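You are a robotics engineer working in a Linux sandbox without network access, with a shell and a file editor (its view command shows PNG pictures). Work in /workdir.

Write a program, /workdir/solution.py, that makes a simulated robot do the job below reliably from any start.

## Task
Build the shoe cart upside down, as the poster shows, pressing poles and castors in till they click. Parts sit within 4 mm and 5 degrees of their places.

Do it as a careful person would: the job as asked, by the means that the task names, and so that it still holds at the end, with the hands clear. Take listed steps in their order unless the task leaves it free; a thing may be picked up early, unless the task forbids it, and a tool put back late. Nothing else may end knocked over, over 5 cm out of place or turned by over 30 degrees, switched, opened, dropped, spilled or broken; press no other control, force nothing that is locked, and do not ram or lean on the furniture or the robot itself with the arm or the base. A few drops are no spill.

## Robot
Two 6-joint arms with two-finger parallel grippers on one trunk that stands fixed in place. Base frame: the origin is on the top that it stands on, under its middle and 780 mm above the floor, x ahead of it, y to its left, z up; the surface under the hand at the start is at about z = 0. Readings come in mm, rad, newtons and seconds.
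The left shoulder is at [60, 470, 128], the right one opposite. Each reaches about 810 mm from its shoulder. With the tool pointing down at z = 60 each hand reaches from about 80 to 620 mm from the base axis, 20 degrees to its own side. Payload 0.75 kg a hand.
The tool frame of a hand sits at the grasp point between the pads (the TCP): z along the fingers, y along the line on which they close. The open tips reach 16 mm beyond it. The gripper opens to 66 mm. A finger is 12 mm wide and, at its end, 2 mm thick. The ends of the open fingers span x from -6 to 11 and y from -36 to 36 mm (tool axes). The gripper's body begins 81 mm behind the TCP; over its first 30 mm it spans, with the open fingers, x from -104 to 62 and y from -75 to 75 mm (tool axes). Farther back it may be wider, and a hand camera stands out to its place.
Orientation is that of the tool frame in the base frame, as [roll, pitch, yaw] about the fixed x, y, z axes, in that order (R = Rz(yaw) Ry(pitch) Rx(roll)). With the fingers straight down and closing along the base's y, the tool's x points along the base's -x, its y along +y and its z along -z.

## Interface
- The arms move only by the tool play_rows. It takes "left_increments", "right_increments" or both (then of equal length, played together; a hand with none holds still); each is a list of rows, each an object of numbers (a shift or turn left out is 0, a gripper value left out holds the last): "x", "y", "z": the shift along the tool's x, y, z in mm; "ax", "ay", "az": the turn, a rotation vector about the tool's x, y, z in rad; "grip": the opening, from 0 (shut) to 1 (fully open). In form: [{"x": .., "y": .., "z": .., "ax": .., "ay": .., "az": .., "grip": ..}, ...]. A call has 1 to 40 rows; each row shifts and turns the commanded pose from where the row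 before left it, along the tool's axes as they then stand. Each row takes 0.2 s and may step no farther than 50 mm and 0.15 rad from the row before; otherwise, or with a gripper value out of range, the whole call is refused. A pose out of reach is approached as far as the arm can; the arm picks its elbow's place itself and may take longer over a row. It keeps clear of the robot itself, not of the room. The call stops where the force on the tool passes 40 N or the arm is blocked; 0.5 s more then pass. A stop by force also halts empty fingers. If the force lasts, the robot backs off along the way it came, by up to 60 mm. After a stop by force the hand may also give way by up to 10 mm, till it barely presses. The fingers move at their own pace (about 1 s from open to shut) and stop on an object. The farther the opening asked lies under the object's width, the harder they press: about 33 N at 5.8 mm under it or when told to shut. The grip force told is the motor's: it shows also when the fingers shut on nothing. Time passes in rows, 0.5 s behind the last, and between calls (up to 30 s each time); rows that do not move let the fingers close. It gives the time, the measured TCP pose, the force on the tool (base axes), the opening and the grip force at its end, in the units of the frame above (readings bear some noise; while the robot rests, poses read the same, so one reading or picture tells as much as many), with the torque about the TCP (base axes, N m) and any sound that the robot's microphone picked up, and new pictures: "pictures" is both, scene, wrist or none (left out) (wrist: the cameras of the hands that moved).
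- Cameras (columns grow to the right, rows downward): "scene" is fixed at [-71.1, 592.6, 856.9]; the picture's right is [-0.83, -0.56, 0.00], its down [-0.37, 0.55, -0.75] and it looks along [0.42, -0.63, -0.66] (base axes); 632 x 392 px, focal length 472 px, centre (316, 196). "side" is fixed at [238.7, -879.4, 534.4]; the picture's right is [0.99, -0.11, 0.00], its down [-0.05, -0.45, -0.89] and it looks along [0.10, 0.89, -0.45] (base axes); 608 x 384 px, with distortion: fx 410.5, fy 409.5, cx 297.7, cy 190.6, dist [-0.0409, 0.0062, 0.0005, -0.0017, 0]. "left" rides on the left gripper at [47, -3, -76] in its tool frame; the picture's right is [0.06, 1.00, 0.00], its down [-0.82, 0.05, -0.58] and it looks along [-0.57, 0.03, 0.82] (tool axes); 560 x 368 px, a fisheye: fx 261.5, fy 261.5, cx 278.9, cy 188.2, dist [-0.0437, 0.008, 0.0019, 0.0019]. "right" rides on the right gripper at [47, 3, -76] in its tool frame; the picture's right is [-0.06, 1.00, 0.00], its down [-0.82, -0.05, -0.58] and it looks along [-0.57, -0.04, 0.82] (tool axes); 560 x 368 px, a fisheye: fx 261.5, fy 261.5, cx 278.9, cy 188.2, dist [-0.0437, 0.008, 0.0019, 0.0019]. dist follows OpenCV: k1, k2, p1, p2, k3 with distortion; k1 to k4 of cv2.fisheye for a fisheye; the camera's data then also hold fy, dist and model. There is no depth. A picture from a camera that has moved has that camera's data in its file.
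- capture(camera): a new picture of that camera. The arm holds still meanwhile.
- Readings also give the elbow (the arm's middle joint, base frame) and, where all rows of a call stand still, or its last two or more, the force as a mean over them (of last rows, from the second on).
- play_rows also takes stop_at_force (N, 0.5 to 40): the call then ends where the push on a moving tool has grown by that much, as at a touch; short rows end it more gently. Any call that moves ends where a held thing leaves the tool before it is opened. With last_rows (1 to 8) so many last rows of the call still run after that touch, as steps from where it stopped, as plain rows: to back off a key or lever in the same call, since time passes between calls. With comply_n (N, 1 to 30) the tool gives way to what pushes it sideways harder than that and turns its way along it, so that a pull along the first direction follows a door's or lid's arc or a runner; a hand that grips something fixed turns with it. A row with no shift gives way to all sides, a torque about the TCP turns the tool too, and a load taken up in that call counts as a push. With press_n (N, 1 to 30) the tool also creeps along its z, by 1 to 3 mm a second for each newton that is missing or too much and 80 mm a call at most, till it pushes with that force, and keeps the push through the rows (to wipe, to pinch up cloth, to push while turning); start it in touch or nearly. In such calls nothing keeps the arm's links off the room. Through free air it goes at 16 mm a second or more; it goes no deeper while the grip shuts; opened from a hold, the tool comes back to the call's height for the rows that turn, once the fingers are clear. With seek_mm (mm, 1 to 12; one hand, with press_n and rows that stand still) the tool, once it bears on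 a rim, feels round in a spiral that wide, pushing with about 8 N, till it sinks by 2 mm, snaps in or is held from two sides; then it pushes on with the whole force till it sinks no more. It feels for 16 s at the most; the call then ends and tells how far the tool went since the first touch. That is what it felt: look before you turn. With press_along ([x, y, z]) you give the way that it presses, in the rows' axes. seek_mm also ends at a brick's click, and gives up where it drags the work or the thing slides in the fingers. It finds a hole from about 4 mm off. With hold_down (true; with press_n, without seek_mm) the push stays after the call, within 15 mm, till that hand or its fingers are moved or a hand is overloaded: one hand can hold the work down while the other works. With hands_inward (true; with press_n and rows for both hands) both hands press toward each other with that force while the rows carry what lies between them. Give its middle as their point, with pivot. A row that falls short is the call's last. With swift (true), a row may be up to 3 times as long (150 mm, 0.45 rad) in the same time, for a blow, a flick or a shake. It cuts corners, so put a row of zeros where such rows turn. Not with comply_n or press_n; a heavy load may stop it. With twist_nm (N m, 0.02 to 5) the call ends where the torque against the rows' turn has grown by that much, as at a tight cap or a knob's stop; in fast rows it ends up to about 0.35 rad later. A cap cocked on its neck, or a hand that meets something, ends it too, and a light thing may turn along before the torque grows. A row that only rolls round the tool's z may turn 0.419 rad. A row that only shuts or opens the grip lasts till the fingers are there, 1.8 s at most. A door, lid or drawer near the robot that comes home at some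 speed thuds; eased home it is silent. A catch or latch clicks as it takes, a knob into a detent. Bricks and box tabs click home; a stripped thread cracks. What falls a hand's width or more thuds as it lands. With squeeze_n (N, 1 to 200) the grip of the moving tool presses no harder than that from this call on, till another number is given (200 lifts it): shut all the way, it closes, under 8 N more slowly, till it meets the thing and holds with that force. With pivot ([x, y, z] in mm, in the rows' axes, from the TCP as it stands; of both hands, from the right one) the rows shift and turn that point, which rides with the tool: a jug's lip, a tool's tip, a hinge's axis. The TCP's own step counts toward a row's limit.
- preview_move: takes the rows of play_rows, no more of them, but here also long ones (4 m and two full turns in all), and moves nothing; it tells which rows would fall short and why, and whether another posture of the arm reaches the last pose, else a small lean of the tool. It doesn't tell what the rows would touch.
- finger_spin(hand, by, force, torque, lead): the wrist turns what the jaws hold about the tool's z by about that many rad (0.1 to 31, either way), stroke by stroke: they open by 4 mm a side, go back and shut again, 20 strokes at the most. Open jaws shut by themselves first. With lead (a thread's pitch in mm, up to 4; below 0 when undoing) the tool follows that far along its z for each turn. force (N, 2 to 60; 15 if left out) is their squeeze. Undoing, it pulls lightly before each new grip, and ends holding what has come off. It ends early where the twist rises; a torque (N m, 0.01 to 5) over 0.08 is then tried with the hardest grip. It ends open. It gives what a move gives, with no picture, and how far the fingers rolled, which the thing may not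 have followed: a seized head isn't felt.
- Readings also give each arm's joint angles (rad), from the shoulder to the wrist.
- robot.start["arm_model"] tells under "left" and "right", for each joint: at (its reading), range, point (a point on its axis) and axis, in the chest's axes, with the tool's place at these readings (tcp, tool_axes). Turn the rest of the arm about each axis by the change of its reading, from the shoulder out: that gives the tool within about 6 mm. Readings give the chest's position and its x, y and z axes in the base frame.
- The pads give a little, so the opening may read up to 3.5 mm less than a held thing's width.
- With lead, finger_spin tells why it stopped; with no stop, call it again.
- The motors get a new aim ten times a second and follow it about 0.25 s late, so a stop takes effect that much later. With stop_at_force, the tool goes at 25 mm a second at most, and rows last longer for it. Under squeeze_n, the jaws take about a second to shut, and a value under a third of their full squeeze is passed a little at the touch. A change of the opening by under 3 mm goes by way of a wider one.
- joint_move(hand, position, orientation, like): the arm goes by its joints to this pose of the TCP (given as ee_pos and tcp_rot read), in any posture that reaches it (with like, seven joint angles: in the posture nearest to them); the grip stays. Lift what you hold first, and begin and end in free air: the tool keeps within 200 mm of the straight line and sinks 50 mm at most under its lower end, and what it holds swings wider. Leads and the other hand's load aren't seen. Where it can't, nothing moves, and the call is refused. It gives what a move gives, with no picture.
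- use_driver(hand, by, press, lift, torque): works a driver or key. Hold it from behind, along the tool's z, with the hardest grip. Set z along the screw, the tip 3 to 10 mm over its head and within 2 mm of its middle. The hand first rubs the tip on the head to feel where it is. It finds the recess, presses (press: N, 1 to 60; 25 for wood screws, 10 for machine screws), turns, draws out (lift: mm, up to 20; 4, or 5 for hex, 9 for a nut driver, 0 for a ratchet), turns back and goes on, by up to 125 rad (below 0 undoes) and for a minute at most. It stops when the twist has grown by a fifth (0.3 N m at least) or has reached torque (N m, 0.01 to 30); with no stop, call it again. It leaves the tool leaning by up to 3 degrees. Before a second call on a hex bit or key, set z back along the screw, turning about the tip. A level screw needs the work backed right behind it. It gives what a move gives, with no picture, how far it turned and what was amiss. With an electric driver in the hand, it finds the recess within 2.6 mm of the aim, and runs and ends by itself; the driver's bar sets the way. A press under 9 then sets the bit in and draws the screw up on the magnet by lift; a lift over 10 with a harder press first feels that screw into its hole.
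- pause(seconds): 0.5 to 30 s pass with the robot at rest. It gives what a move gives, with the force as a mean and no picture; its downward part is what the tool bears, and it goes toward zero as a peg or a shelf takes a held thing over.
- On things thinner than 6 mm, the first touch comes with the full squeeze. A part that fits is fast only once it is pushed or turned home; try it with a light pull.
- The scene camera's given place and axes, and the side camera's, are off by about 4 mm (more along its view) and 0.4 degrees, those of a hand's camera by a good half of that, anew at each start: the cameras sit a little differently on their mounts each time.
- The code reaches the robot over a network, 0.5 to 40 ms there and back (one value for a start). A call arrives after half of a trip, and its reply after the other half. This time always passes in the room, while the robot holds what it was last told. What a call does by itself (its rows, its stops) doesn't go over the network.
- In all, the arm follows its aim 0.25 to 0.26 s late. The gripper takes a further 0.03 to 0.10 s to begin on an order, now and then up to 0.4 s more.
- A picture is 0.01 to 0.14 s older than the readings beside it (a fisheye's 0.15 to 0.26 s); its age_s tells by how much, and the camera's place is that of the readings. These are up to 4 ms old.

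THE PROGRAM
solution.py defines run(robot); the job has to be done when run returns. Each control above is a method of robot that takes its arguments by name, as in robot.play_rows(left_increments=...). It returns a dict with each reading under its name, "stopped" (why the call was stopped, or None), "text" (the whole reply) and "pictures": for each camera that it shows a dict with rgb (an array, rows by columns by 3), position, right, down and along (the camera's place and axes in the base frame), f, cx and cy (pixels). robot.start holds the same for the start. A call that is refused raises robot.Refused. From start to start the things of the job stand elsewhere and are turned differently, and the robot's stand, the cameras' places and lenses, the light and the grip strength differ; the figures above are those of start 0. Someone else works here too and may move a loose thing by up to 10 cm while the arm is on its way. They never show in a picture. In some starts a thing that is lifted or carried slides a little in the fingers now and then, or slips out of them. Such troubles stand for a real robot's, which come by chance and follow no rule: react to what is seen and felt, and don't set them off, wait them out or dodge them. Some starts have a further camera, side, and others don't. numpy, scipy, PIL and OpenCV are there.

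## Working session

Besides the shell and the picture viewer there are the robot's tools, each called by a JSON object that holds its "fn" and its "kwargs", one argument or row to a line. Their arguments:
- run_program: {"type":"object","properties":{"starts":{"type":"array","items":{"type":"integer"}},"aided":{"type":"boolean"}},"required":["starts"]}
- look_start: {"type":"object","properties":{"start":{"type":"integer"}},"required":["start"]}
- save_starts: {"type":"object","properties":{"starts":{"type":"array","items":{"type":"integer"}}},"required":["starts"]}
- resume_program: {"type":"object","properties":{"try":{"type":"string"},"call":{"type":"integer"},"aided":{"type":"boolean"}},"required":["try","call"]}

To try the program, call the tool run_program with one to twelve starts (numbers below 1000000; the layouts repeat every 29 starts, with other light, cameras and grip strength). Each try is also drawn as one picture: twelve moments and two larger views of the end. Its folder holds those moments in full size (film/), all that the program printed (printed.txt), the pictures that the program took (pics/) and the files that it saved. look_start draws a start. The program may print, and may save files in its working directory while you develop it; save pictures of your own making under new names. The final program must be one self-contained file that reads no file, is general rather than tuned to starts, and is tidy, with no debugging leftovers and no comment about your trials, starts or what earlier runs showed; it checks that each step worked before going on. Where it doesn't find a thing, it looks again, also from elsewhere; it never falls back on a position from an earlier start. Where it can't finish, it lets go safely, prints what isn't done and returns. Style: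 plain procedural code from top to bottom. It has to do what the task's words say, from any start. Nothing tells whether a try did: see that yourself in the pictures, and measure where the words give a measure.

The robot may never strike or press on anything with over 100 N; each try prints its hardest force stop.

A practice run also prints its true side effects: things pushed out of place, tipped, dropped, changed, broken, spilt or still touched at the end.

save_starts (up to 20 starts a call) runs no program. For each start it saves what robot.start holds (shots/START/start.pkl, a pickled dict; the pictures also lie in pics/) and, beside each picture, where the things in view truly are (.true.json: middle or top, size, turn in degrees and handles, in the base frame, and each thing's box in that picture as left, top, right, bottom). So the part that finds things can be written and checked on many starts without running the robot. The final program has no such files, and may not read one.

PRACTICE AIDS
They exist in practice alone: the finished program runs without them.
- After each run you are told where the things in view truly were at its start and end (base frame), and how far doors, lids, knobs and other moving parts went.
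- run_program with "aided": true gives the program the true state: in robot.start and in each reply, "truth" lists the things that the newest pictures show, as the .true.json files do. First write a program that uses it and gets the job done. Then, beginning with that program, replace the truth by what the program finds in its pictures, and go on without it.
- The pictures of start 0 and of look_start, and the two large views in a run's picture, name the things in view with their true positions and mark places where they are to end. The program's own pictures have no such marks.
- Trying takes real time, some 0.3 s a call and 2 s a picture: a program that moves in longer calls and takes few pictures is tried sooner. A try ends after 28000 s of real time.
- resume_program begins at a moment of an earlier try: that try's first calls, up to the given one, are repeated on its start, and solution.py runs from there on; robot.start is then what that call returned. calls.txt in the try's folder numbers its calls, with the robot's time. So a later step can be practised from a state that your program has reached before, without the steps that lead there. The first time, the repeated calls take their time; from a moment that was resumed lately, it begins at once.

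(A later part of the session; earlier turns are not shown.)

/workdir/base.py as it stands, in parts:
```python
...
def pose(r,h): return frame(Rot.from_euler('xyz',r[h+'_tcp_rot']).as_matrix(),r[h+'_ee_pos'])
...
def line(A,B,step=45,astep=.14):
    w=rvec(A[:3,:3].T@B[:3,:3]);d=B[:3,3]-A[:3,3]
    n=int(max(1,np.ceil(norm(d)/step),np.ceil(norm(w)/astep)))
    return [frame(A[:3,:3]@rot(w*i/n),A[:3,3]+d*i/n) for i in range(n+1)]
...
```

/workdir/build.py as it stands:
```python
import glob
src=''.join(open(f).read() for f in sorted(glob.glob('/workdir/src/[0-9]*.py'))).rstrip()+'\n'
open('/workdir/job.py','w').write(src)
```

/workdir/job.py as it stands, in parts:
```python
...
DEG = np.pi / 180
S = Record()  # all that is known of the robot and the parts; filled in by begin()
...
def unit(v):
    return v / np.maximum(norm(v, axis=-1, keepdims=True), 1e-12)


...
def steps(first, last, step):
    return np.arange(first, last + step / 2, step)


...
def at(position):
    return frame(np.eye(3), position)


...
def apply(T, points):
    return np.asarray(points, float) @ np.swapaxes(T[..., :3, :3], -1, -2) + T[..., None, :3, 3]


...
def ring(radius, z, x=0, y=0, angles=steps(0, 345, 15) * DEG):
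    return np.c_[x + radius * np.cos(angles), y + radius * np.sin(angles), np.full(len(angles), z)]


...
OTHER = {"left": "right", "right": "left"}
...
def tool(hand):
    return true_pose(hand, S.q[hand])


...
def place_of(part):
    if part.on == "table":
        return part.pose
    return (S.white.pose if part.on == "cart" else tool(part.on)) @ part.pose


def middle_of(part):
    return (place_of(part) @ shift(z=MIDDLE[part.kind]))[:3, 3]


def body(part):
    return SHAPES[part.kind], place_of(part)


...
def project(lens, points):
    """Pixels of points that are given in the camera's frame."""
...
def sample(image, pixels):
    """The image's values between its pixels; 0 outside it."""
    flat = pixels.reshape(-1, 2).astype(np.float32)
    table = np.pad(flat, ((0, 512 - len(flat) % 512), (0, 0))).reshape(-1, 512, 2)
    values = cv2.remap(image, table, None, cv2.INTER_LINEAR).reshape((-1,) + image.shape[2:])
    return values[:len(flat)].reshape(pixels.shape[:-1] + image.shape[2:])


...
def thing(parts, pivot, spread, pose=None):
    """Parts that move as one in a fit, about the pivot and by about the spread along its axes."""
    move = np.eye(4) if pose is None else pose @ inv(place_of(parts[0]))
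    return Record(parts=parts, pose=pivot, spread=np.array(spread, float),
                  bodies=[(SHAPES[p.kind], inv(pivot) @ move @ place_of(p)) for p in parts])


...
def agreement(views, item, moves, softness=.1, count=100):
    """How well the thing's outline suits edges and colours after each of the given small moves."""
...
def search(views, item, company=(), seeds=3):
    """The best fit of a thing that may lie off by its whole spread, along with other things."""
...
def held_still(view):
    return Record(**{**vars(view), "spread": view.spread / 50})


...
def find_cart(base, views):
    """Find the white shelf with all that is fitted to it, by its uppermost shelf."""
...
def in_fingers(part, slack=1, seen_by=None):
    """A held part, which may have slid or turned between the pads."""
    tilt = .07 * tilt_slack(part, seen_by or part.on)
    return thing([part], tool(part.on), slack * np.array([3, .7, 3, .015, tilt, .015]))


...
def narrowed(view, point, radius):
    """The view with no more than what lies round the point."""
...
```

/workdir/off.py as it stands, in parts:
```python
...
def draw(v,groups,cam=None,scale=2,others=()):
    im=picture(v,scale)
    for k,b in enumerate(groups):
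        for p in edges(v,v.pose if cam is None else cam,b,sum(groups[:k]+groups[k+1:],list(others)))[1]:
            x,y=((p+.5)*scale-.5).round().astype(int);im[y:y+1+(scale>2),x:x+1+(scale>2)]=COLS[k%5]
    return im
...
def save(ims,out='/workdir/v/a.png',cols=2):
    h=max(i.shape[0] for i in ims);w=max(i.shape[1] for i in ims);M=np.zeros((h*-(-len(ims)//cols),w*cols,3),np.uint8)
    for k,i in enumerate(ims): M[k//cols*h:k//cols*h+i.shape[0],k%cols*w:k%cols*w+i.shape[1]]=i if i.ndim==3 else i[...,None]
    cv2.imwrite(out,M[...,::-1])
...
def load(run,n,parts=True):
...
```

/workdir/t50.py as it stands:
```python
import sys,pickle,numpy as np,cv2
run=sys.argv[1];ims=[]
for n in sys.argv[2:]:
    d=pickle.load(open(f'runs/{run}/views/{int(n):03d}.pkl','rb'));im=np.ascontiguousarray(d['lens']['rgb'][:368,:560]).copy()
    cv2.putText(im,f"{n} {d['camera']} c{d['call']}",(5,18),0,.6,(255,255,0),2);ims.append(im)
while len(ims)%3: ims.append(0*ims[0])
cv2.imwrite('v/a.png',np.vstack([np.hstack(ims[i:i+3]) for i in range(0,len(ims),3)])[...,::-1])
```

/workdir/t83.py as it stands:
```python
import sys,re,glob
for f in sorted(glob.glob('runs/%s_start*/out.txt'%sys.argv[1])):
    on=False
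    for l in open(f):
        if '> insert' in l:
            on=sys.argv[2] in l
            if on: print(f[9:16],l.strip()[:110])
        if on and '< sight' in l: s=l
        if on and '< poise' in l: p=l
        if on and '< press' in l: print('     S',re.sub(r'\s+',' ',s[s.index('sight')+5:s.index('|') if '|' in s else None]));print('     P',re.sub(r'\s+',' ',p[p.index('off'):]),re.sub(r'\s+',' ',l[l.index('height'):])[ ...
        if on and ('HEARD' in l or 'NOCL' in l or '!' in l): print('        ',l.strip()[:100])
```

View /workdir/v/a.png

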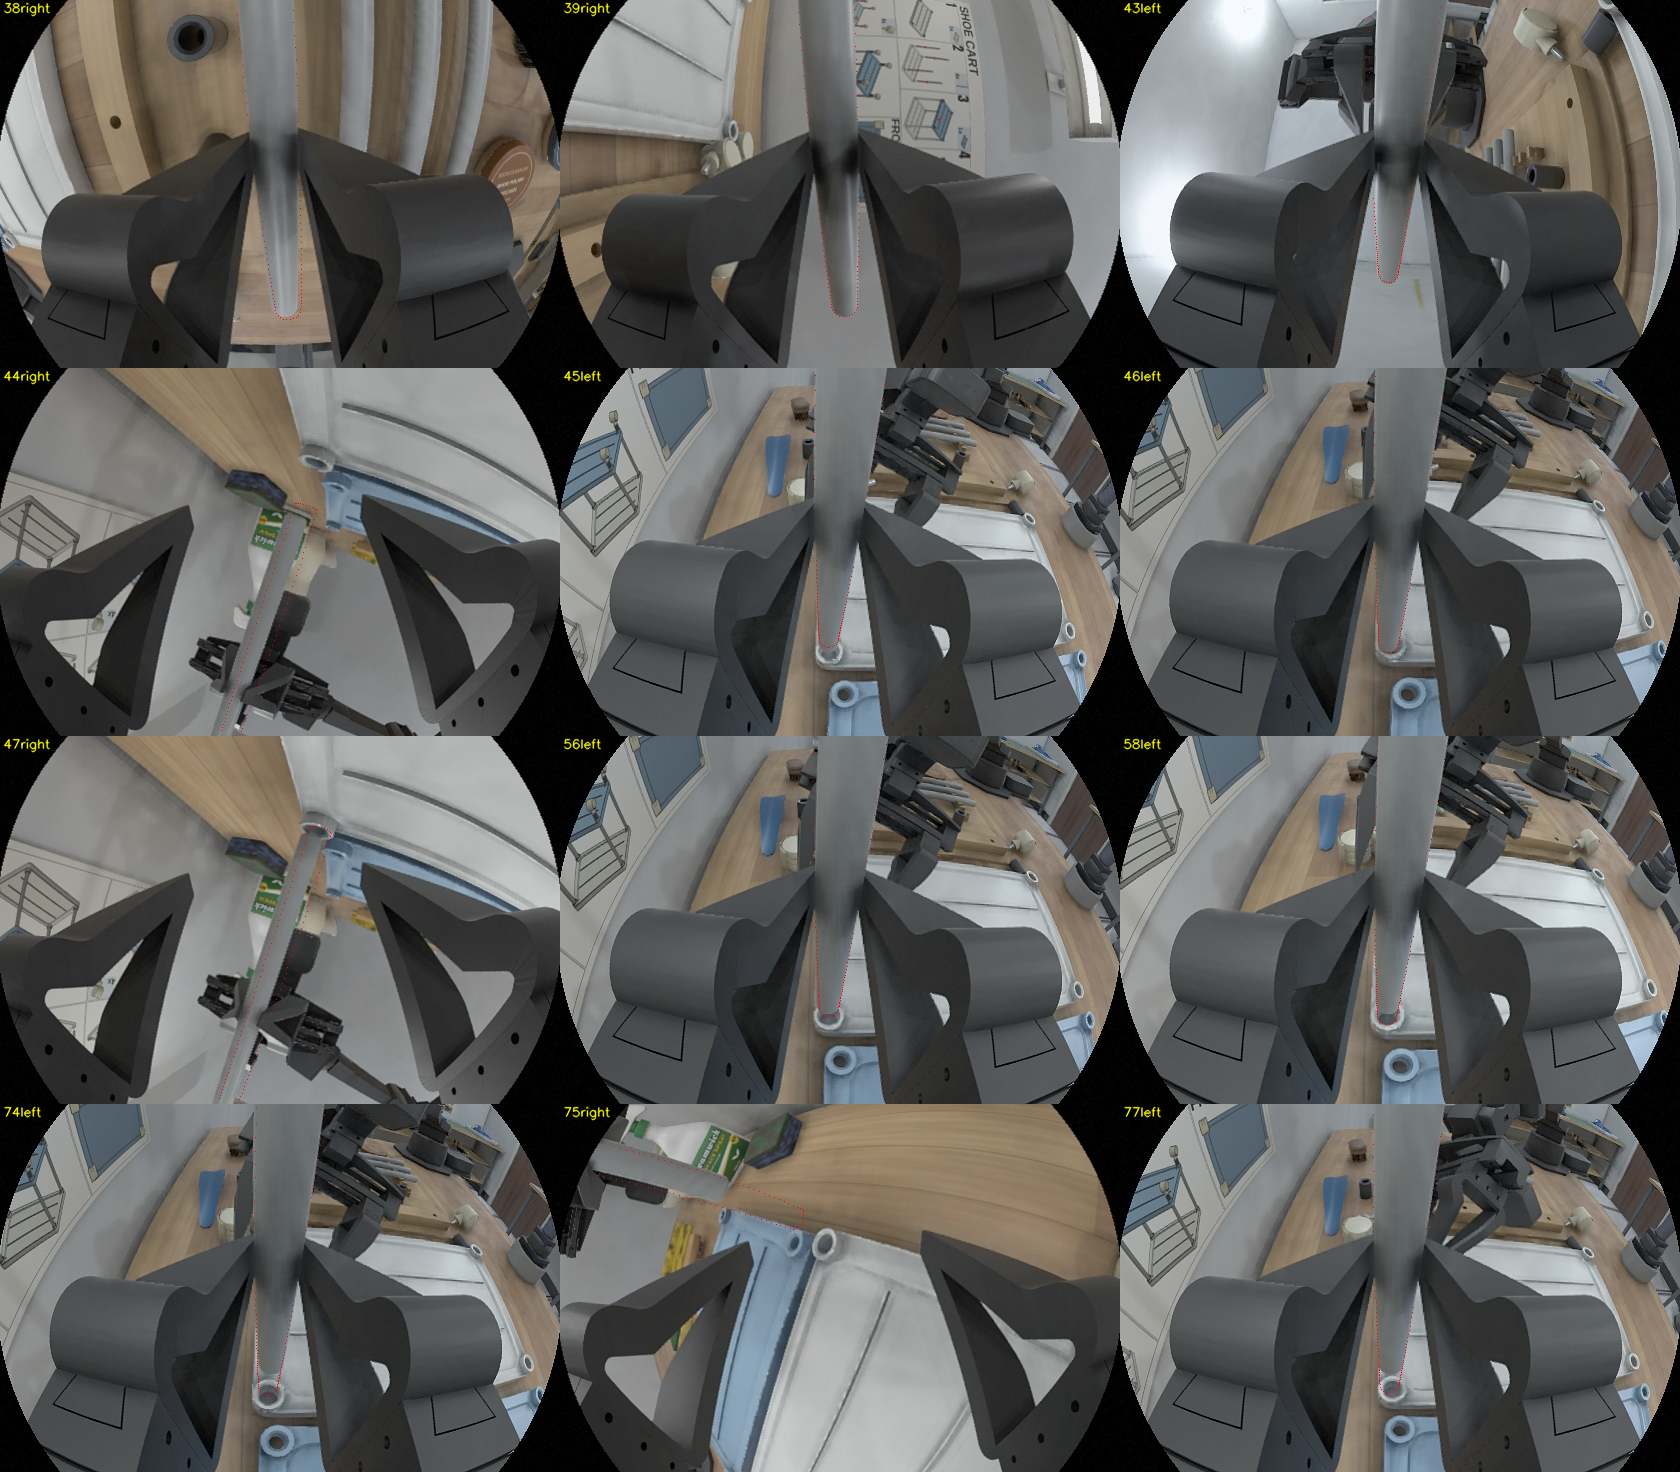

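```bash
cd /workdir; cat > t92.py <<'E'
from off import *
import sys,re
def end_merits(p,v,slides):
    P=place_of(p);eye=(inv(P)@v.pose)[:3,3];a=np.arctan2(eye[1],eye[0])
    def px(pts): return project(v.lens,apply(inv(v.pose)@P,pts))
    arc=ring(8,0,angles=a+steps(-50,50,20)*DEG)
    pix=px(arc[None]+slides[:,None,None]*[0,0,1]);d=unit(px(arc[None]+(slides[:,None,None]+1)*[0,0,1])-pix)
    step=norm(sample(v.features,pix+1.2*d)-sample(v.features,pix-1.2*d),axis=2)/(sample(v.level,pix)+1e-3)*(sample(v.usable,pix)>.9)
    return (step/(step+.08)).mean(1)
rows=[];ims=[]
for f in sorted(glob.glob('runs/03[23]_start*/out.txt')):
    run=f.split('/')[1];on=False;k=0
    for l in open(f):
        if '> insert' in l: on='pole' in l;first=True
        if on and '< sight' in l:
            n=int(re.search(r'v(\d+)',l)[1])-(0 if first else 1)
            if first or ('62' in run and k<16):
                k+=1
                try: v=load(run,n)
                except IndexError: continue
                p=[p for p in S.parts if p.was in OTHER][0]
                if p.was!=v.camera: print('?');continue
                p.on=p.was;p.pose=inv(tool(p.on))@p.pose;v=held_still(v)
                p.pose=inv(tool(p.on))@search([v],in_fingers(p)).places[0]
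                t=min((t for t in v.truth if t['name']=='cart pole'),key=lambda t:norm(middle_of(p)-t['centre']));true=(np.array(t['centre'])-middle_of(p))@place_of(p)[:3,2]
                sl=steps(-50,70,1);P=place_of(p)
                a=agreement([narrowed(v,P[:3,3],20)],thing([p],P,np.ones(6)),at(sl[:,None]*P[:3,2]))
                e=end_merits(p,v,sl)
                rows.append((run,n,first,true,a,e))
            first=False
pickle.dump(rows,open('slides.pkl','wb'))
E
time python t92.py; cat > t93.py <<'E'
import pickle,numpy as np,cv2
rows=pickle.load(open('slides.pkl','rb'));sl=np.arange(-50,71)
im=[]
for run,n,first,true,a,e in rows:
    c=np.full((70,270,3),255,np.uint8)
    for y,col in((a,(255,0,0)),(e,(0,150,0))): cv2.polylines(c,[np.c_[np.arange(121)*2,65-60*y].astype(np.int32)],False,col)
    x=int((true+50)*2);cv2.line(c,(x,0),(x,69),(0,0,255));cv2.line(c,(100,60),(100,69),(0,0,0));cv2.putText(c,f'{run[-2:]} {n} {"F" if first else ""}',(170,12),0,.4,(0,0,0));c[-1]=0;c[:,-1]=0;im.append(c)
while len(im)%6: im.append(0*im[0])
cv2.imwrite('v/a.png',np.vstack([np.hstack(im[i:i+6]) for i in range(0,len(im),6)]))
E
python t93.py
```

```text
real	0m11.451s
user	0m10.978s
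sys	0m0.235s
```

View /workdir/v/a.png

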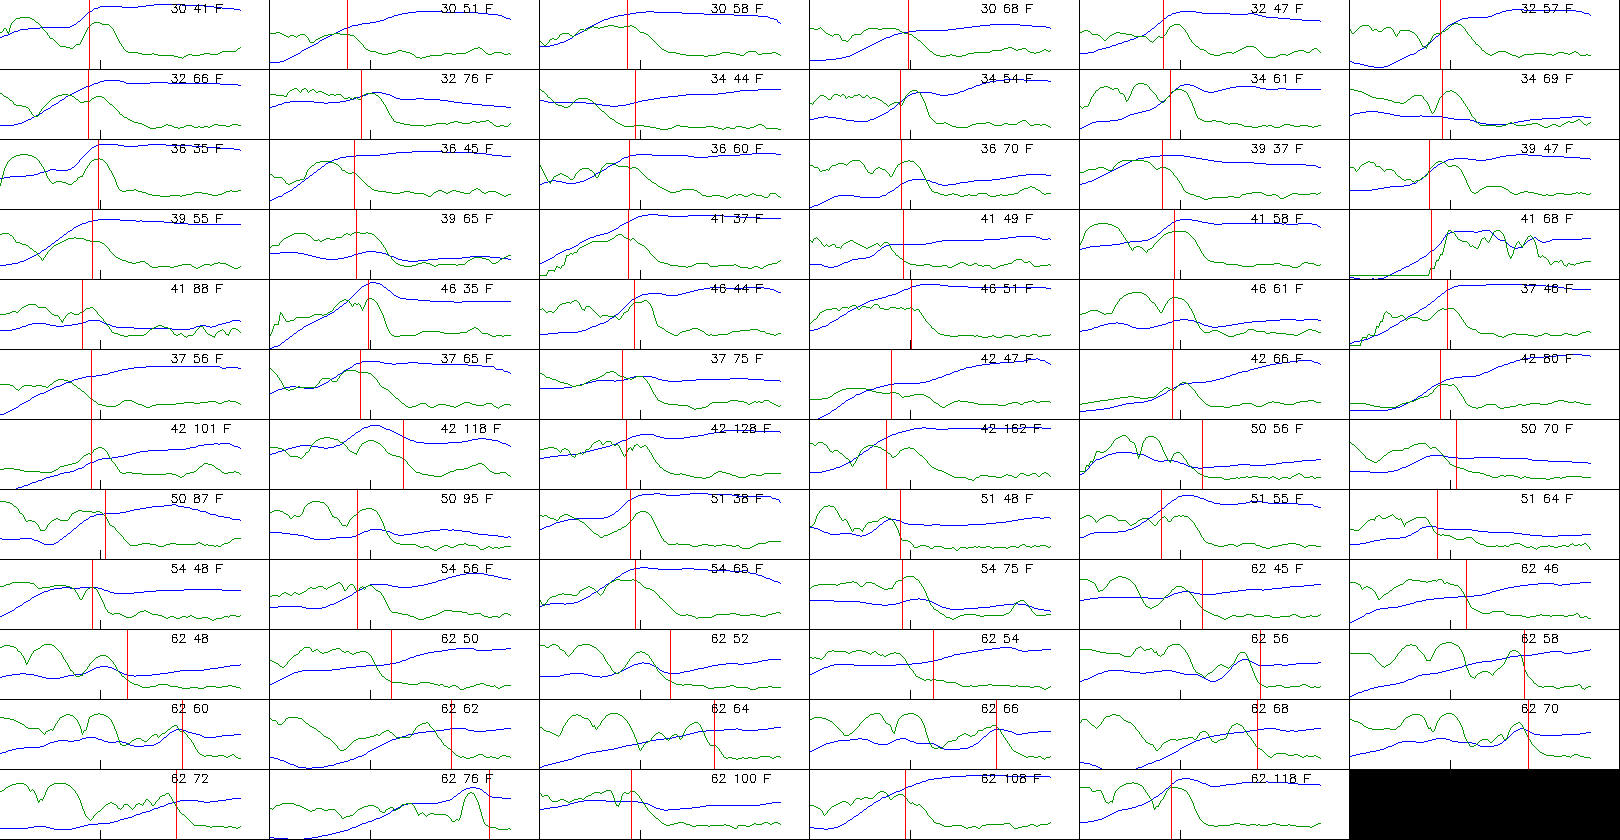

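```bash
cd /workdir; cat > t94.py <<'E'
import re,glob,numpy as np,sys
np.set_printoptions(suppress=True,precision=1,linewidth=220)
num=lambda s:np.array([float(x) for x in re.findall(r'-?\d+\.?\d*',s)])
for kind in ('pole','sleeve','castor'):
    F=[];L=[];C=[]
    for f in sorted(glob.glob('runs/%s_start*/out.txt'%sys.argv[1])):
        on=False
        if '033_start42' in f: continue
        for l in open(f):
            if '> insert' in l: on=kind in l;seq=[];n=0
            if on and '< sight' in l and 'true' in l:
                g=lambda k:num(re.search(k+r' \[([^]]*)\]',l)[1])
                seq.append((g('local')[2]+g('true')[2]-g('mine')[2],g('local')[2],g('off')[2]))
            if on and 'HEARD' in l and 'snap' in l: snap=True
            if on and '< poise' in l: snap=False
            if on and '< press' in l and seq:
                n+=1
                if n<3 and abs(seq[0][0])<20:
                    F.append(seq[0][0]);L.append(seq[-1][0]);h=float(re.search(r'height (\S+)',l)[1])
                    if snap: C.append((h+seq[-1][1]-seq[0][1],h))
                seq=[]
    print(kind,'first',np.sort(F),np.std(F));print('  last',np.sort(L),np.std(L))
    if C: print('  click by first',np.sort(np.array(C)[:,0]),'\n  click by last',np.sort(np.array(C)[:,1]))
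E
python t94.py '03[23]'
```

```text
pole first [-11.2  -5.1  -3.9  -3.5  -3.5  -3.3  -3.3  -3.3  -2.9  -2.5  -2.5  -2.5  -2.2  -2.2  -2.   -2.   -1.9  -1.9  -1.9  -1.9  -1.9  -1.6  -1.5  -1.4  -1.4  -1.4  -1.3  -1.2  -1.2  -1.   -0.9  -0.9  -0.9  -0.9  -0.8  -0.8
  -0.8  -0.8  -0.7  -0.7  -0.6  -0.5  -0.4  -0.2  -0.2  -0.2  -0.1   0.2   0.3   0.4   0.7   1.3   6.3] 2.1113114809178
  last [-26.1  -4.4  -4.2  -4.1  -4.1  -3.6  -3.4  -3.2  -3.2  -3.1  -2.9  -2.8  -2.5  -2.3  -2.2  -2.2  -1.9  -1.8  -1.8  -1.8  -1.7  -1.7  -1.7  -1.6  -1.6  -1.6  -1.5  -1.5  -1.5  -1.2  -1.2  -1.1  -1.1  -0.9  -0.8  -0.8
  -0.7  -0.7  -0.3  -0.3  -0.2  -0.1  -0.1  -0.1   0.    0.7   1.2   1.3   6.4   6.5   7.4   7.9  10.3] 4.601083346357483
  click by first [-7.7 -6.4 -2.4 -2.4 -1.4 -1.  -0.8 -0.6 -0.3  0.2  0.4  0.5  0.6  0.8  1.   1.   1.1  1.2  1.2  1.3  1.3  1.4  1.5  1.5  1.7  1.7  1.8  1.8  1.9  2.   2.2  2.2  2.3  2.4  2.5  2.6  2.8  2.8  2.9  3.   3.4  3.5  3.9
  4.5  6.3 11.3] 
  click by last [-5.4 -4.9 -3.7 -1.5 -1.2 -0.8 -0.8  0.1  0.2  0.3  0.5  0.5  0.5  0.6  0.6  0.6  0.6  0.7  0.8  0.8  1.1  1.1  1.2  1.2  1.2  1.2  1.4  1.4  1.4  1.6  1.6  1.9  1.9  2.   2.   2.1  2.2  2.3  2.7  2.8  3.5  3.5  3.6
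  4.6  4.7  5.2]
sleeve first [-3.5 -3.2 -2.5 -2.5 -2.  -1.9 -1.7 -1.5 -1.5 -1.4 -1.3 -1.2 -1.2 -1.2 -1.  -0.9 -0.9 -0.9 -0.8 -0.8 -0.6 -0.6 -0.6 -0.6 -0.5 -0.3 -0.3 -0.1  0.   0.   0.   0.   0.1  0.2  0.2  0.3  0.4  0.4  0.7  0.7  0.9  1.   1.3
  2.2] 1.1449381050794003
  last [-3.7 -3.5 -1.9 -1.8 -1.8 -1.7 -1.6 -1.4 -1.4 -1.4 -1.2 -1.2 -1.2 -1.2 -1.  -1.  -1.  -0.9 -0.9 -0.9 -0.9 -0.8 -0.8 -0.6 -0.5 -0.5 -0.5 -0.3 -0.3 -0.3 -0.2 -0.2 -0.1 -0.1  0.   0.1  0.2  0.2  0.4  0.9  1.2  1.7  1.8
  1.8] 1.1234056654905205
castor first [-3.3 -2.9 -2.7 -2.2 -2.2 -2.  -1.8 -1.6 -1.5 -1.4 -1.3 -1.2 -1.2 -1.1 -1.1 -1.1 -1.  -0.9 -0.9 -0.8 -0.7 -0.7 -0.7 -0.6 -0.6 -0.6 -0.6 -0.5 -0.5 -0.4 -0.3 -0.3 -0.3 -0.2 -0.1  0.   0.   0.   0.   0.3  0.3  0.8  1.8
  2.3 13.5] 2.3479184371809683
  last [-3.8 -3.1 -2.5 -2.3 -1.8 -1.8 -1.4 -1.4 -1.3 -1.3 -1.3 -1.3 -1.2 -1.2 -1.2 -1.1 -1.  -1.  -1.  -1.  -0.9 -0.9 -0.9 -0.8 -0.8 -0.8 -0.8 -0.8 -0.8 -0.7 -0.7 -0.6 -0.5 -0.5 -0.5 -0.5 -0.4 -0.3  0.   0.3  0.5  0.7  1.2
  1.7 23.9] 3.776806411065654
  click by first [-2.5 -1.8 -1.3 -1.1 -1.1 -0.8 -0.4 -0.3 -0.3 -0.2  0.1  0.1  0.2  0.2  0.2  0.8  0.9  1.1  1.1  1.2  1.4  1.4  1.5  1.8  1.8  2.2  2.2  2.2  2.4  2.5  3.   3.   3.1  3.1  3.2  3.4  3.9  4.5] 
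  click by last [-0.7 -0.1 -0.1  0.1  0.1  0.2  0.3  0.3  0.6  0.6  0.6  0.6  0.7  0.7  0.7  0.7  0.7  0.7  0.8  0.8  0.9  1.1  1.2  1.2  1.3  1.3  1.4  1.5  1.5  1.6  1.6  1.7  1.8  2.   2.1  2.1  2.2  4. ]
```

```bash
cd /workdir; sed -n '/insert castor/,$p' runs/033_start37/out.txt | head -75 | cut -c1-230; python t50.py 033_start37 165 166 167 168 169 170 171 172 173
```

```text
[607 1702s]  > insert castor left 0 w35 [ 0.  0. 43.] z[0.9 0.  0.5]
[615 1738s]   < sight v151 off [-1.2 -6.  25.3] tilt [ 0.5 -1.2] local [0.7 4.1 0.9] doubt 0.6 sc [0.43, 0.64] | true [554.0, 83.0, 382.0] y-166 t1 mine [557.7  87.3 384.3]
[618 1752s]   < poise off [-0.  -0.4  9.3] tilt [0.  0.1]
[621 1757s]   < sight v153 off [3.2 3.  8.6] tilt [-0.   1.4] local [-1.8 -1.1  0.2] doubt 0.81 sc [0.58, 0.65] | true [557.0, 93.0, 366.0] y-166 t1 mine [559.5  92.1 367.5]
[623 1768s]   < poise off [0.  0.4 8.3] tilt [-0.1 -0. ]
[624 1770s]       step push 0 gap 34.2 F [ 1.1 -1.2  1.7] | true [556.0, 90.0, 355.0] y-165 t2 mine [557.5  88.8 356.5] | true [551.0, 101.0, 319.0] y165 t0
[625 1772s]       step push 0 gap 34.2 F [ 1.6 -0.3  0.7] | true [555.0, 90.0, 351.0] y-165 t2 mine [557.2  89.  352.5] | true [551.0, 101.0, 319.0] y165 t0
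[626 1776s]       step push 0 gap 34.2 F [ 1.  -0.8  3.9] | true [555.0, 91.0, 344.0] y-165 t1 mine [556.6  89.7 345.7] | true [551.0, 101.0, 318.0] y165 t0
[627 1778s]       step push 0 gap 34.2 F [ 1.1 -1.3  4. ] | true [554.0, 91.0, 344.0] y-165 t1 mine [556.8  90.2 345.8] | true [551.0, 101.0, 318.0] y165 t0
[628 1783s]    HEARD ['heard: snap']
[628 1783s]       step push 4 gap 34.2 F [ 1.4 -1.   9.7] | true [554.0, 90.0, 343.0] y-165 t0 mine [557.2  90.6 345.5] | true [551.0, 101.0, 318.0] y165 t0
[629 1788s]    HEARD ['heard: pop']
[629 1788s]       step push 0 gap 34.2 F [-0.1 -1.7  3.6] | true [555.0, 91.0, 343.0] y-165 t1 mine [557.5  90.9 344.9] | true [551.0, 101.0, 318.0] y165 t0
[629 1788s]   < press height 1.64 [1.1 1.9] F [-0.1 -1.7  3.6] 12.8/2 8.8/1 1.9/4 2.0/4 1.6/10 1.0/4
[629 1788s]   NOCLICK 1
[630 1797s]   HEARD ['heard: snap']
[633 1804s]   < sight v155 off [  1.2  -1.8 -14. ] tilt [-1.5 -0.4] local [ 2.1  0.9 12.3] doubt 0.04 sc [0.52, 0.57] | true [555.0, 86.0, 358.0] y-165 t2 mine [560.9  88.6 356.8]
[636 1832s]   < poise off [ 0.1 -1.   5.7] tilt [-0.1 -0.1]
[639 1838s]   < sight v157 off [-2.8  0.2 -7.5] tilt [-1.7 -4.4] local [ 6.6  4.6 25. ] doubt 0.82 sc [0.44, 0.45] | true [560.0, 92.0, 374.0] y-164 t5 mine [561.4  92.9 375.1]
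[640 1848s]    HEARD ['heard: pop']
[642 1858s]   < poise off [0.7 1.1 7.7] tilt [-0.1 -0.2]
[643 1861s]       step push 0 gap 34.6 F [ 0.4 -0.8  1.3] | true [565.0, 98.0, 378.0] y-163 t6 mine [565.6  95.2 381.1] | true [540.0, 67.0, 299.0] y151 t90
[644 1862s]       step push 0 gap 34.6 F [ 0.2 -1.   1.4] | true [564.0, 98.0, 374.0] y-163 t6 mine [565.2  95.6 377.1] | true [540.0, 67.0, 299.0] y151 t90
[645 1865s]       step push 0 gap 34.6 F [1.3 0.2 1.8] | true [564.0, 98.0, 366.0] y-163 t6 mine [565.8  95.9 368.2] | true [540.0, 67.0, 299.0] y151 t90
[646 1867s]       step push 0 gap 34.6 F [ 1.8 -1.6  1.7] | true [564.0, 97.0, 362.0] y-163 t6 mine [566.5  95.8 364.5] | true [540.0, 67.0, 299.0] y151 t90
[647 1868s]       step push 0 gap 34.6 F [1.4 0.2 2.1] | true [563.0, 97.0, 358.0] y-163 t6 mine [566.2  96.2 360.4] | true [540.0, 67.0, 299.0] y151 t90
[648 1870s]   < press height -8.04 [1.2 2. ] F [0.  0.1 0.4] 12.7/1 8.7/1 -0.3/2 -3.9/2 -8.0/2 -8.0/0
[648 1870s]   NOCLICK 2
[652 1880s]   < sight v159 off [-12.8   1.1  32.9] tilt [ 1.7 -7.5] local [19.2 10.8  2.1] doubt 0.47 sc [0.58, 0.21] | true [562.0, 96.0, 393.0] y-163 t7 mine [565.5  98.7 391.8]
[653 1889s]   < poise off [-0.2  0.9  7.6] tilt [-0.   0.1]
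[656 1894s]   < sight v161 off [5.9 7.8 2.7] tilt [-0.3  1. ] local [14.4  3.5  6.6] doubt 0.81 sc [0.56, 0.16] | true [578.0, 101.0, 366.0] y-162 t1 mine [578.8 101.1 368.1]
[659 1911s]   < poise off [-0.6  0.  10. ] tilt [0.  0.3]
[662 1915s]   ! sight the castor or its seat is not seen
[664 1920s]   < is_seen v164 False 0.22 | true [543.0, 61.0, 299.0] y149 t90 mine [555.4 101.1 319.5]
[664 1920s]  ! insert the castor or its seat is not seen
[664 1920s] ! fit_next the castor or its seat is not seen
trying again: the castor or its seat is not seen
[665 1923s] > fit_next sleeve [0]
[665 1923s]  > find_again white shelf
[668 1932s]  < find_again [410.1   8.9   3.4]
[668 1932s]  > put_down castor
[672 1952s]  < put_down [278.7 243.9  35.5] [-1.  -0.   0.1]
[672 1952s]  > survey ['sleeve'] [555.4 101.1 319.5]
[681 1977s]   > inspect sleeve [240.9   1.  330.8]
[687 1989s]   < inspect v169 None
[687 1989s]   > inspect sleeve [234.6  17.5 321.9]
[693 2000s]   < inspect v171 None
[697 2011s]   > inspect sleeve [232.8  20.4 320.1]
[703 2025s]   < inspect v174 None
[707 2036s]   > inspect sleeve [239.9  -4.5 332. ]
[713 2051s]   < inspect v177 None
[717 2062s]   > inspect sleeve [650.  340.2  14.3]
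[723 2079s]   < inspect v180 None
[768 2208s]  < survey v193 ['white shelf@[410.   9.  20.]', 'blue shelf@[410.   9. 288.]', 'pole@[573. -98. 165.]', 'pole@[248. 116. 165.]', 'pole@[241. -87. 166.]', 'pole@[580. 105. 165.]', 'rack@[ 388. -327.   28.]', 'castor@[ 5
[768 2208s] ! fit_next no part is found that can be picked up
trying again: no part is found that can be picked up
[769 2212s] > fit_next sleeve [0]
[769 2212s]  > survey ['sleeve'] None
[787 2243s]   > inspect sleeve [619.3 289.4  32.1]
[793 2261s]   < inspect v201 None
[793 2261s]   > inspect sleeve [648.2 352.5   2. ]
[799 2274s]   < inspect v203 None
[799 2274s]   > inspect sleeve [637.3 324.6  14.3]
[805 2286s]   < inspect v205 None
[839 2369s]  < survey v215 ['white shelf@[410.   9.  20.]', 'blue shelf@[410.   9. 288.]', 'pole@[573. -98. 165.]', 'pole@[248. 116. 165.]', 'pole@[241. -87. 166.]', 'pole@[580. 105. 165.]', 'rack@[ 388. -327.   28.]', 'castor@[ 5
[839 2369s] ! fit_next no part is found that can be picked up
trying again: no part is found that can be picked up
[840 2373s] > fit_next sleeve [0]
[840 2373s]  > survey ['sleeve'] None
[871 2436s]   > inspect sleeve [  25.1 -359.5   21.4]
[877 2449s]   < inspect v227 None
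[901 2502s]  < survey v233 ['white shelf@[410.   9.  20.]', 'blue shelf@[410.   9. 288.]', 'pole@[573. -98. 165.]', 'pole@[248. 116. 165.]', 'pole@[241. -87. 166.]', 'pole@[580. 105. 165.]', 'rack@[ 388. -327.   28.]', 'castor@[ 5
[901 2502s] ! fit_next no part is found that can be picked up
trying again: no part is found that can be picked up
[902 2504s] > fit_next sleeve [0]
```

View /workdir/v/a.png

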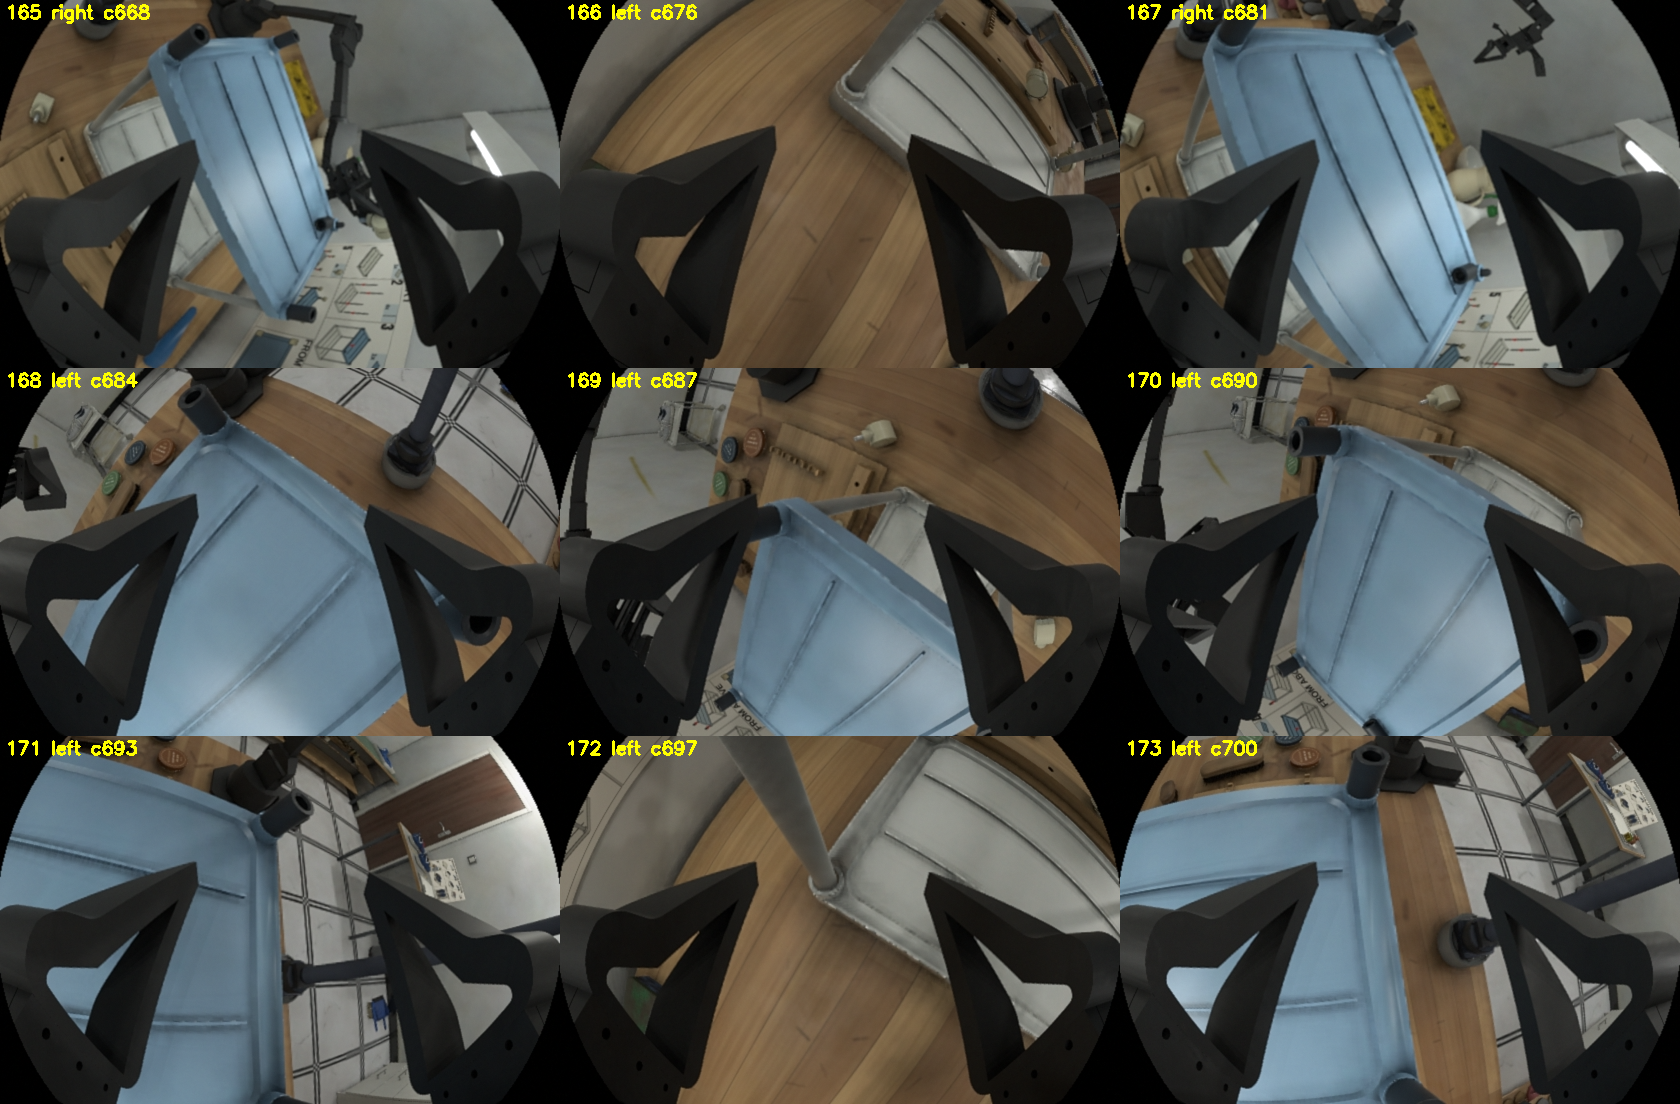

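```bash
cd /workdir; python t83.py 033 castor | grep -v "  S " | cut -c1-200 | grep -v "^start37" | tail -n +12; grep -c "heard: pop" runs/03*/out.txt; cat > t95.py <<'E'
from off import *
v=load('033_start37',165)
print([ (t['name'],t['centre'],t['yaw']) for t in v.truth if 'shelf' in t['name']])
for p in S.parts:
    if p.was=='cart': p.on='cart';p.pose=inv(S.white.pose)@p.pose
cart=[S.white]+[p for p in S.parts if p.on=='cart']
ims=[draw(v,[[body(p) for p in cart]])];print(S.white.pose[:3,3],v.pose[:3,3],S.q['right'])
print(find_cart(S.white,[held_still(v)]),S.white.pose[:3,3]);ims.append(draw(v,[[body(p) for p in cart]]));save(ims)
E
python t95.py
```

```text
         [768 2208s] ! fit_next no part is found that can be picked up
         [839 2369s] ! fit_next no part is found that can be picked up
         [901 2502s] ! fit_next no part is found that can be picked up
         [1034 2835s] ! fit_next no part is found that can be picked up
         [1168 3192s] ! fit_next no part is found that can be picked up
         [1337 3642s] ! fit_next no part is found that can be picked up
         [1426 3900s] ! fit_next no part is found that can be picked up
         [1477 4034s]   ! grasp the right hand did not get hold of the sleeve
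         [1477 4034s]  ! pick the right hand did not get hold of the sleeve
         [1477 4034s] ! fit_next the right hand did not get hold of the sleeve
start50 [654 1872s]  > insert castor left 0 w35 [-4. -1. 46.] z[1.  0.  0.2]
         [673 1944s]    HEARD ['heard: snap']
     P off [0. 0.4 7.5] tilt [ 0.2 -0.3]  height 0.35 [0.9 2.1] F [ 1.7 -2.6 2.9] 12.9/1 9.9/2 1.6/3 0.3/3 -0.4/3 
start50 [737 2144s]  > insert castor right 1 w35 [ 0.  4. 45.] z[ 1.  -0.1  0.1]
         [763 2238s]    HEARD ['heard: snap']
     P off [-0.4 -0.7 7. ] tilt [-0. 0.2]  height 0.35 [-0.5 0.1] F [2.9 1.5 4.7] 12.8/1 8.2/1 2.2/4 0.9/2 0.4/7 0.5/5 
start50 [802 2334s]  > insert castor left 2 w35 [ 2.  1. 49.] z[ 0.6  0.  -0.8]
         [822 2402s]    HEARD ['heard: snap']
     P off [ 0.5 -0.4 7.7] tilt [-0. 0.1]  height 1.06 [ 0.7 -0. ] F [ 1.5 -2. 2.5] 12.7/3 8.5/3 4.1/3 2.3/5 1.1/7 1.2/2 
start50 [843 2447s]  > insert castor right 3 w35 [-2. -4. 49.] z[ 0.8  0.  -0.6]
         [861 2497s]    HEARD ['heard: snap']
     P off [-0.7 0.1 6.3] tilt [0. 0.2]  height 1.69 [-4.3 0.1] F [4.1 6.2 3.1] 11.2/3 5.9/2 3.1/3 2.1/4 2.4/4 1.7/4 0.4/3 
start51 [583 1649s]  > insert castor left 0 w35 [ 0.  0. 45.] z[ 0.9 -0.   0.5]
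         [603 1728s]    HEARD ['heard: snap']
     P off [-0.5 -0.3 8.2] tilt [-0.2 -0.2]  height 0.73 [-0.2 0.7] F [-1. -0.2 4.2] 13.8/1 11.0/2 7.0/2 2.2/4 2.2/4 0.7/9 0.6/4 
start51 [663 1901s]  > insert castor right 1 w35 [-1.  0. 45.] z[1.  0.  0.2]
         [684 1986s]    HEARD ['heard: snap']
     P off [ 2.2 -2.9 6.3] tilt [0. 0.]  height 0.68 [ 1.9 -3.4] F [-0.1 2. 1.4] 7.7/0 0.7/3 0.8/1 
start51 [719 2080s]  > insert castor left 2 w35 [-1. -0. 50.] z[ 0.7 -0.  -0.7]
         [740 2150s]    HEARD ['heard: snap']
     P off [ 0.5 -1.3 9.1] tilt [0.1 0.2]  height 0.93 [-0.9 0.3] F [ 1.9 -1. -0.9] 12.2/3 8.6/3 3.0/3 1.6/4 1.7/4 0.9/3 1.3/-1 
start51 [759 2201s]  > insert castor right 3 w35 [ 3. -0. 49.] z[-0.3  0.  -0.9]
         [784 2275s]    HEARD ['heard: snap']
     P off [-0.6 -0.2 7.4] tilt [0.1 0.1]  height 1.52 [-0.1 -1.8] F [1.3 5.6 4.4] 11.7/5 7.6/3 2.6/6 2.9/8 1.5/3 1.9/4 
start54 [595 1682s]  > insert castor left 0 w35 [ 1. -1. 45.] z[1.  0.  0.2]
         [615 1765s]    HEARD ['heard: snap']
     P off [ 0.2 -0.6 5.9] tilt [-0. -0.1]  height 0.64 [0. 0.7] F [-0.6 0.1 2.6] 11.1/2 6.9/2 2.3/3 0.6/8 1.0/3 
start54 [637 1826s]  > insert castor right 1 w35 [-2.  0. 49.] z[ 1.   0.  -0.1]
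         [662 1906s]    HEARD ['heard: snap']
     P off [-0. 1. 7.7] tilt [ 0.3 -0.2]  height 1.32 [-1.1 -2.8] F [6.7 3.8 1.8] 12.5/-0 8.1/1 2.2/2 2.4/2 1.3/4 1.3/2 
start54 [696 2010s]  > insert castor left 2 w35 [ 2.  2. 46.] z[ 0.6  0.  -0.8]
         [715 2086s]    HEARD ['heard: snap']
     P off [-0.8 0.2 7.8] tilt [ 0.3 -0.1]  height 0.59 [0.7 0.3] F [ 1.8 -3.2 1.1] 11.6/3 8.0/4 2.8/3 1.9/7 0.6/11 0.6/1 
start54 [756 2204s]  > insert castor left 3 w35 [-2. -1. 47.] z[ 1.  -0.  -0.2]
         [776 2266s]    HEARD ['heard: snap']
     P off [-0.1 -0. 6.8] tilt [-0.1 -0.1]  height 1.6 [2.2 0.2] F [-0.5 -0.1 1. ] 12.0/2 9.2/1 2.5/3 3.0/5 1.6/9 0.6/1 
runs/030_start21/out.txt:0
runs/031_start12/out.txt:0
runs/031_start18/out.txt:0
runs/031_start24/out.txt:0
runs/031_start25/out.txt:0
runs/031_start26/out.txt:0
runs/031_start3/out.txt:0
runs/031_start5/out.txt:0
runs/031_start7/out.txt:0
runs/032_start30/out.txt:0
runs/032_start32/out.txt:0
runs/032_start33/out.txt:0
runs/032_start34/out.txt:0
runs/032_start36/out.txt:0
runs/032_start39/out.txt:0
runs/032_start41/out.txt:2
runs/032_start46/out.txt:1
runs/033_start37/out.txt:2
runs/033_start42/out.txt:0
runs/033_start50/out.txt:0
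runs/033_start51/out.txt:0
runs/033_start54/out.txt:0
runs/033_start62/out.txt:0
[('white cart shelf', [406.0, 4.0, 17.0], -2.0), ('blue cart shelf', [406.0, 4.0, 285.0], 178.0)]
[388.12   3.45  -0.06] [ 308.1  -260.6   481.84] [ 0.33 -0.08  1.38  1.09  1.58  0.62]
True [409.84   9.1    3.52]
```

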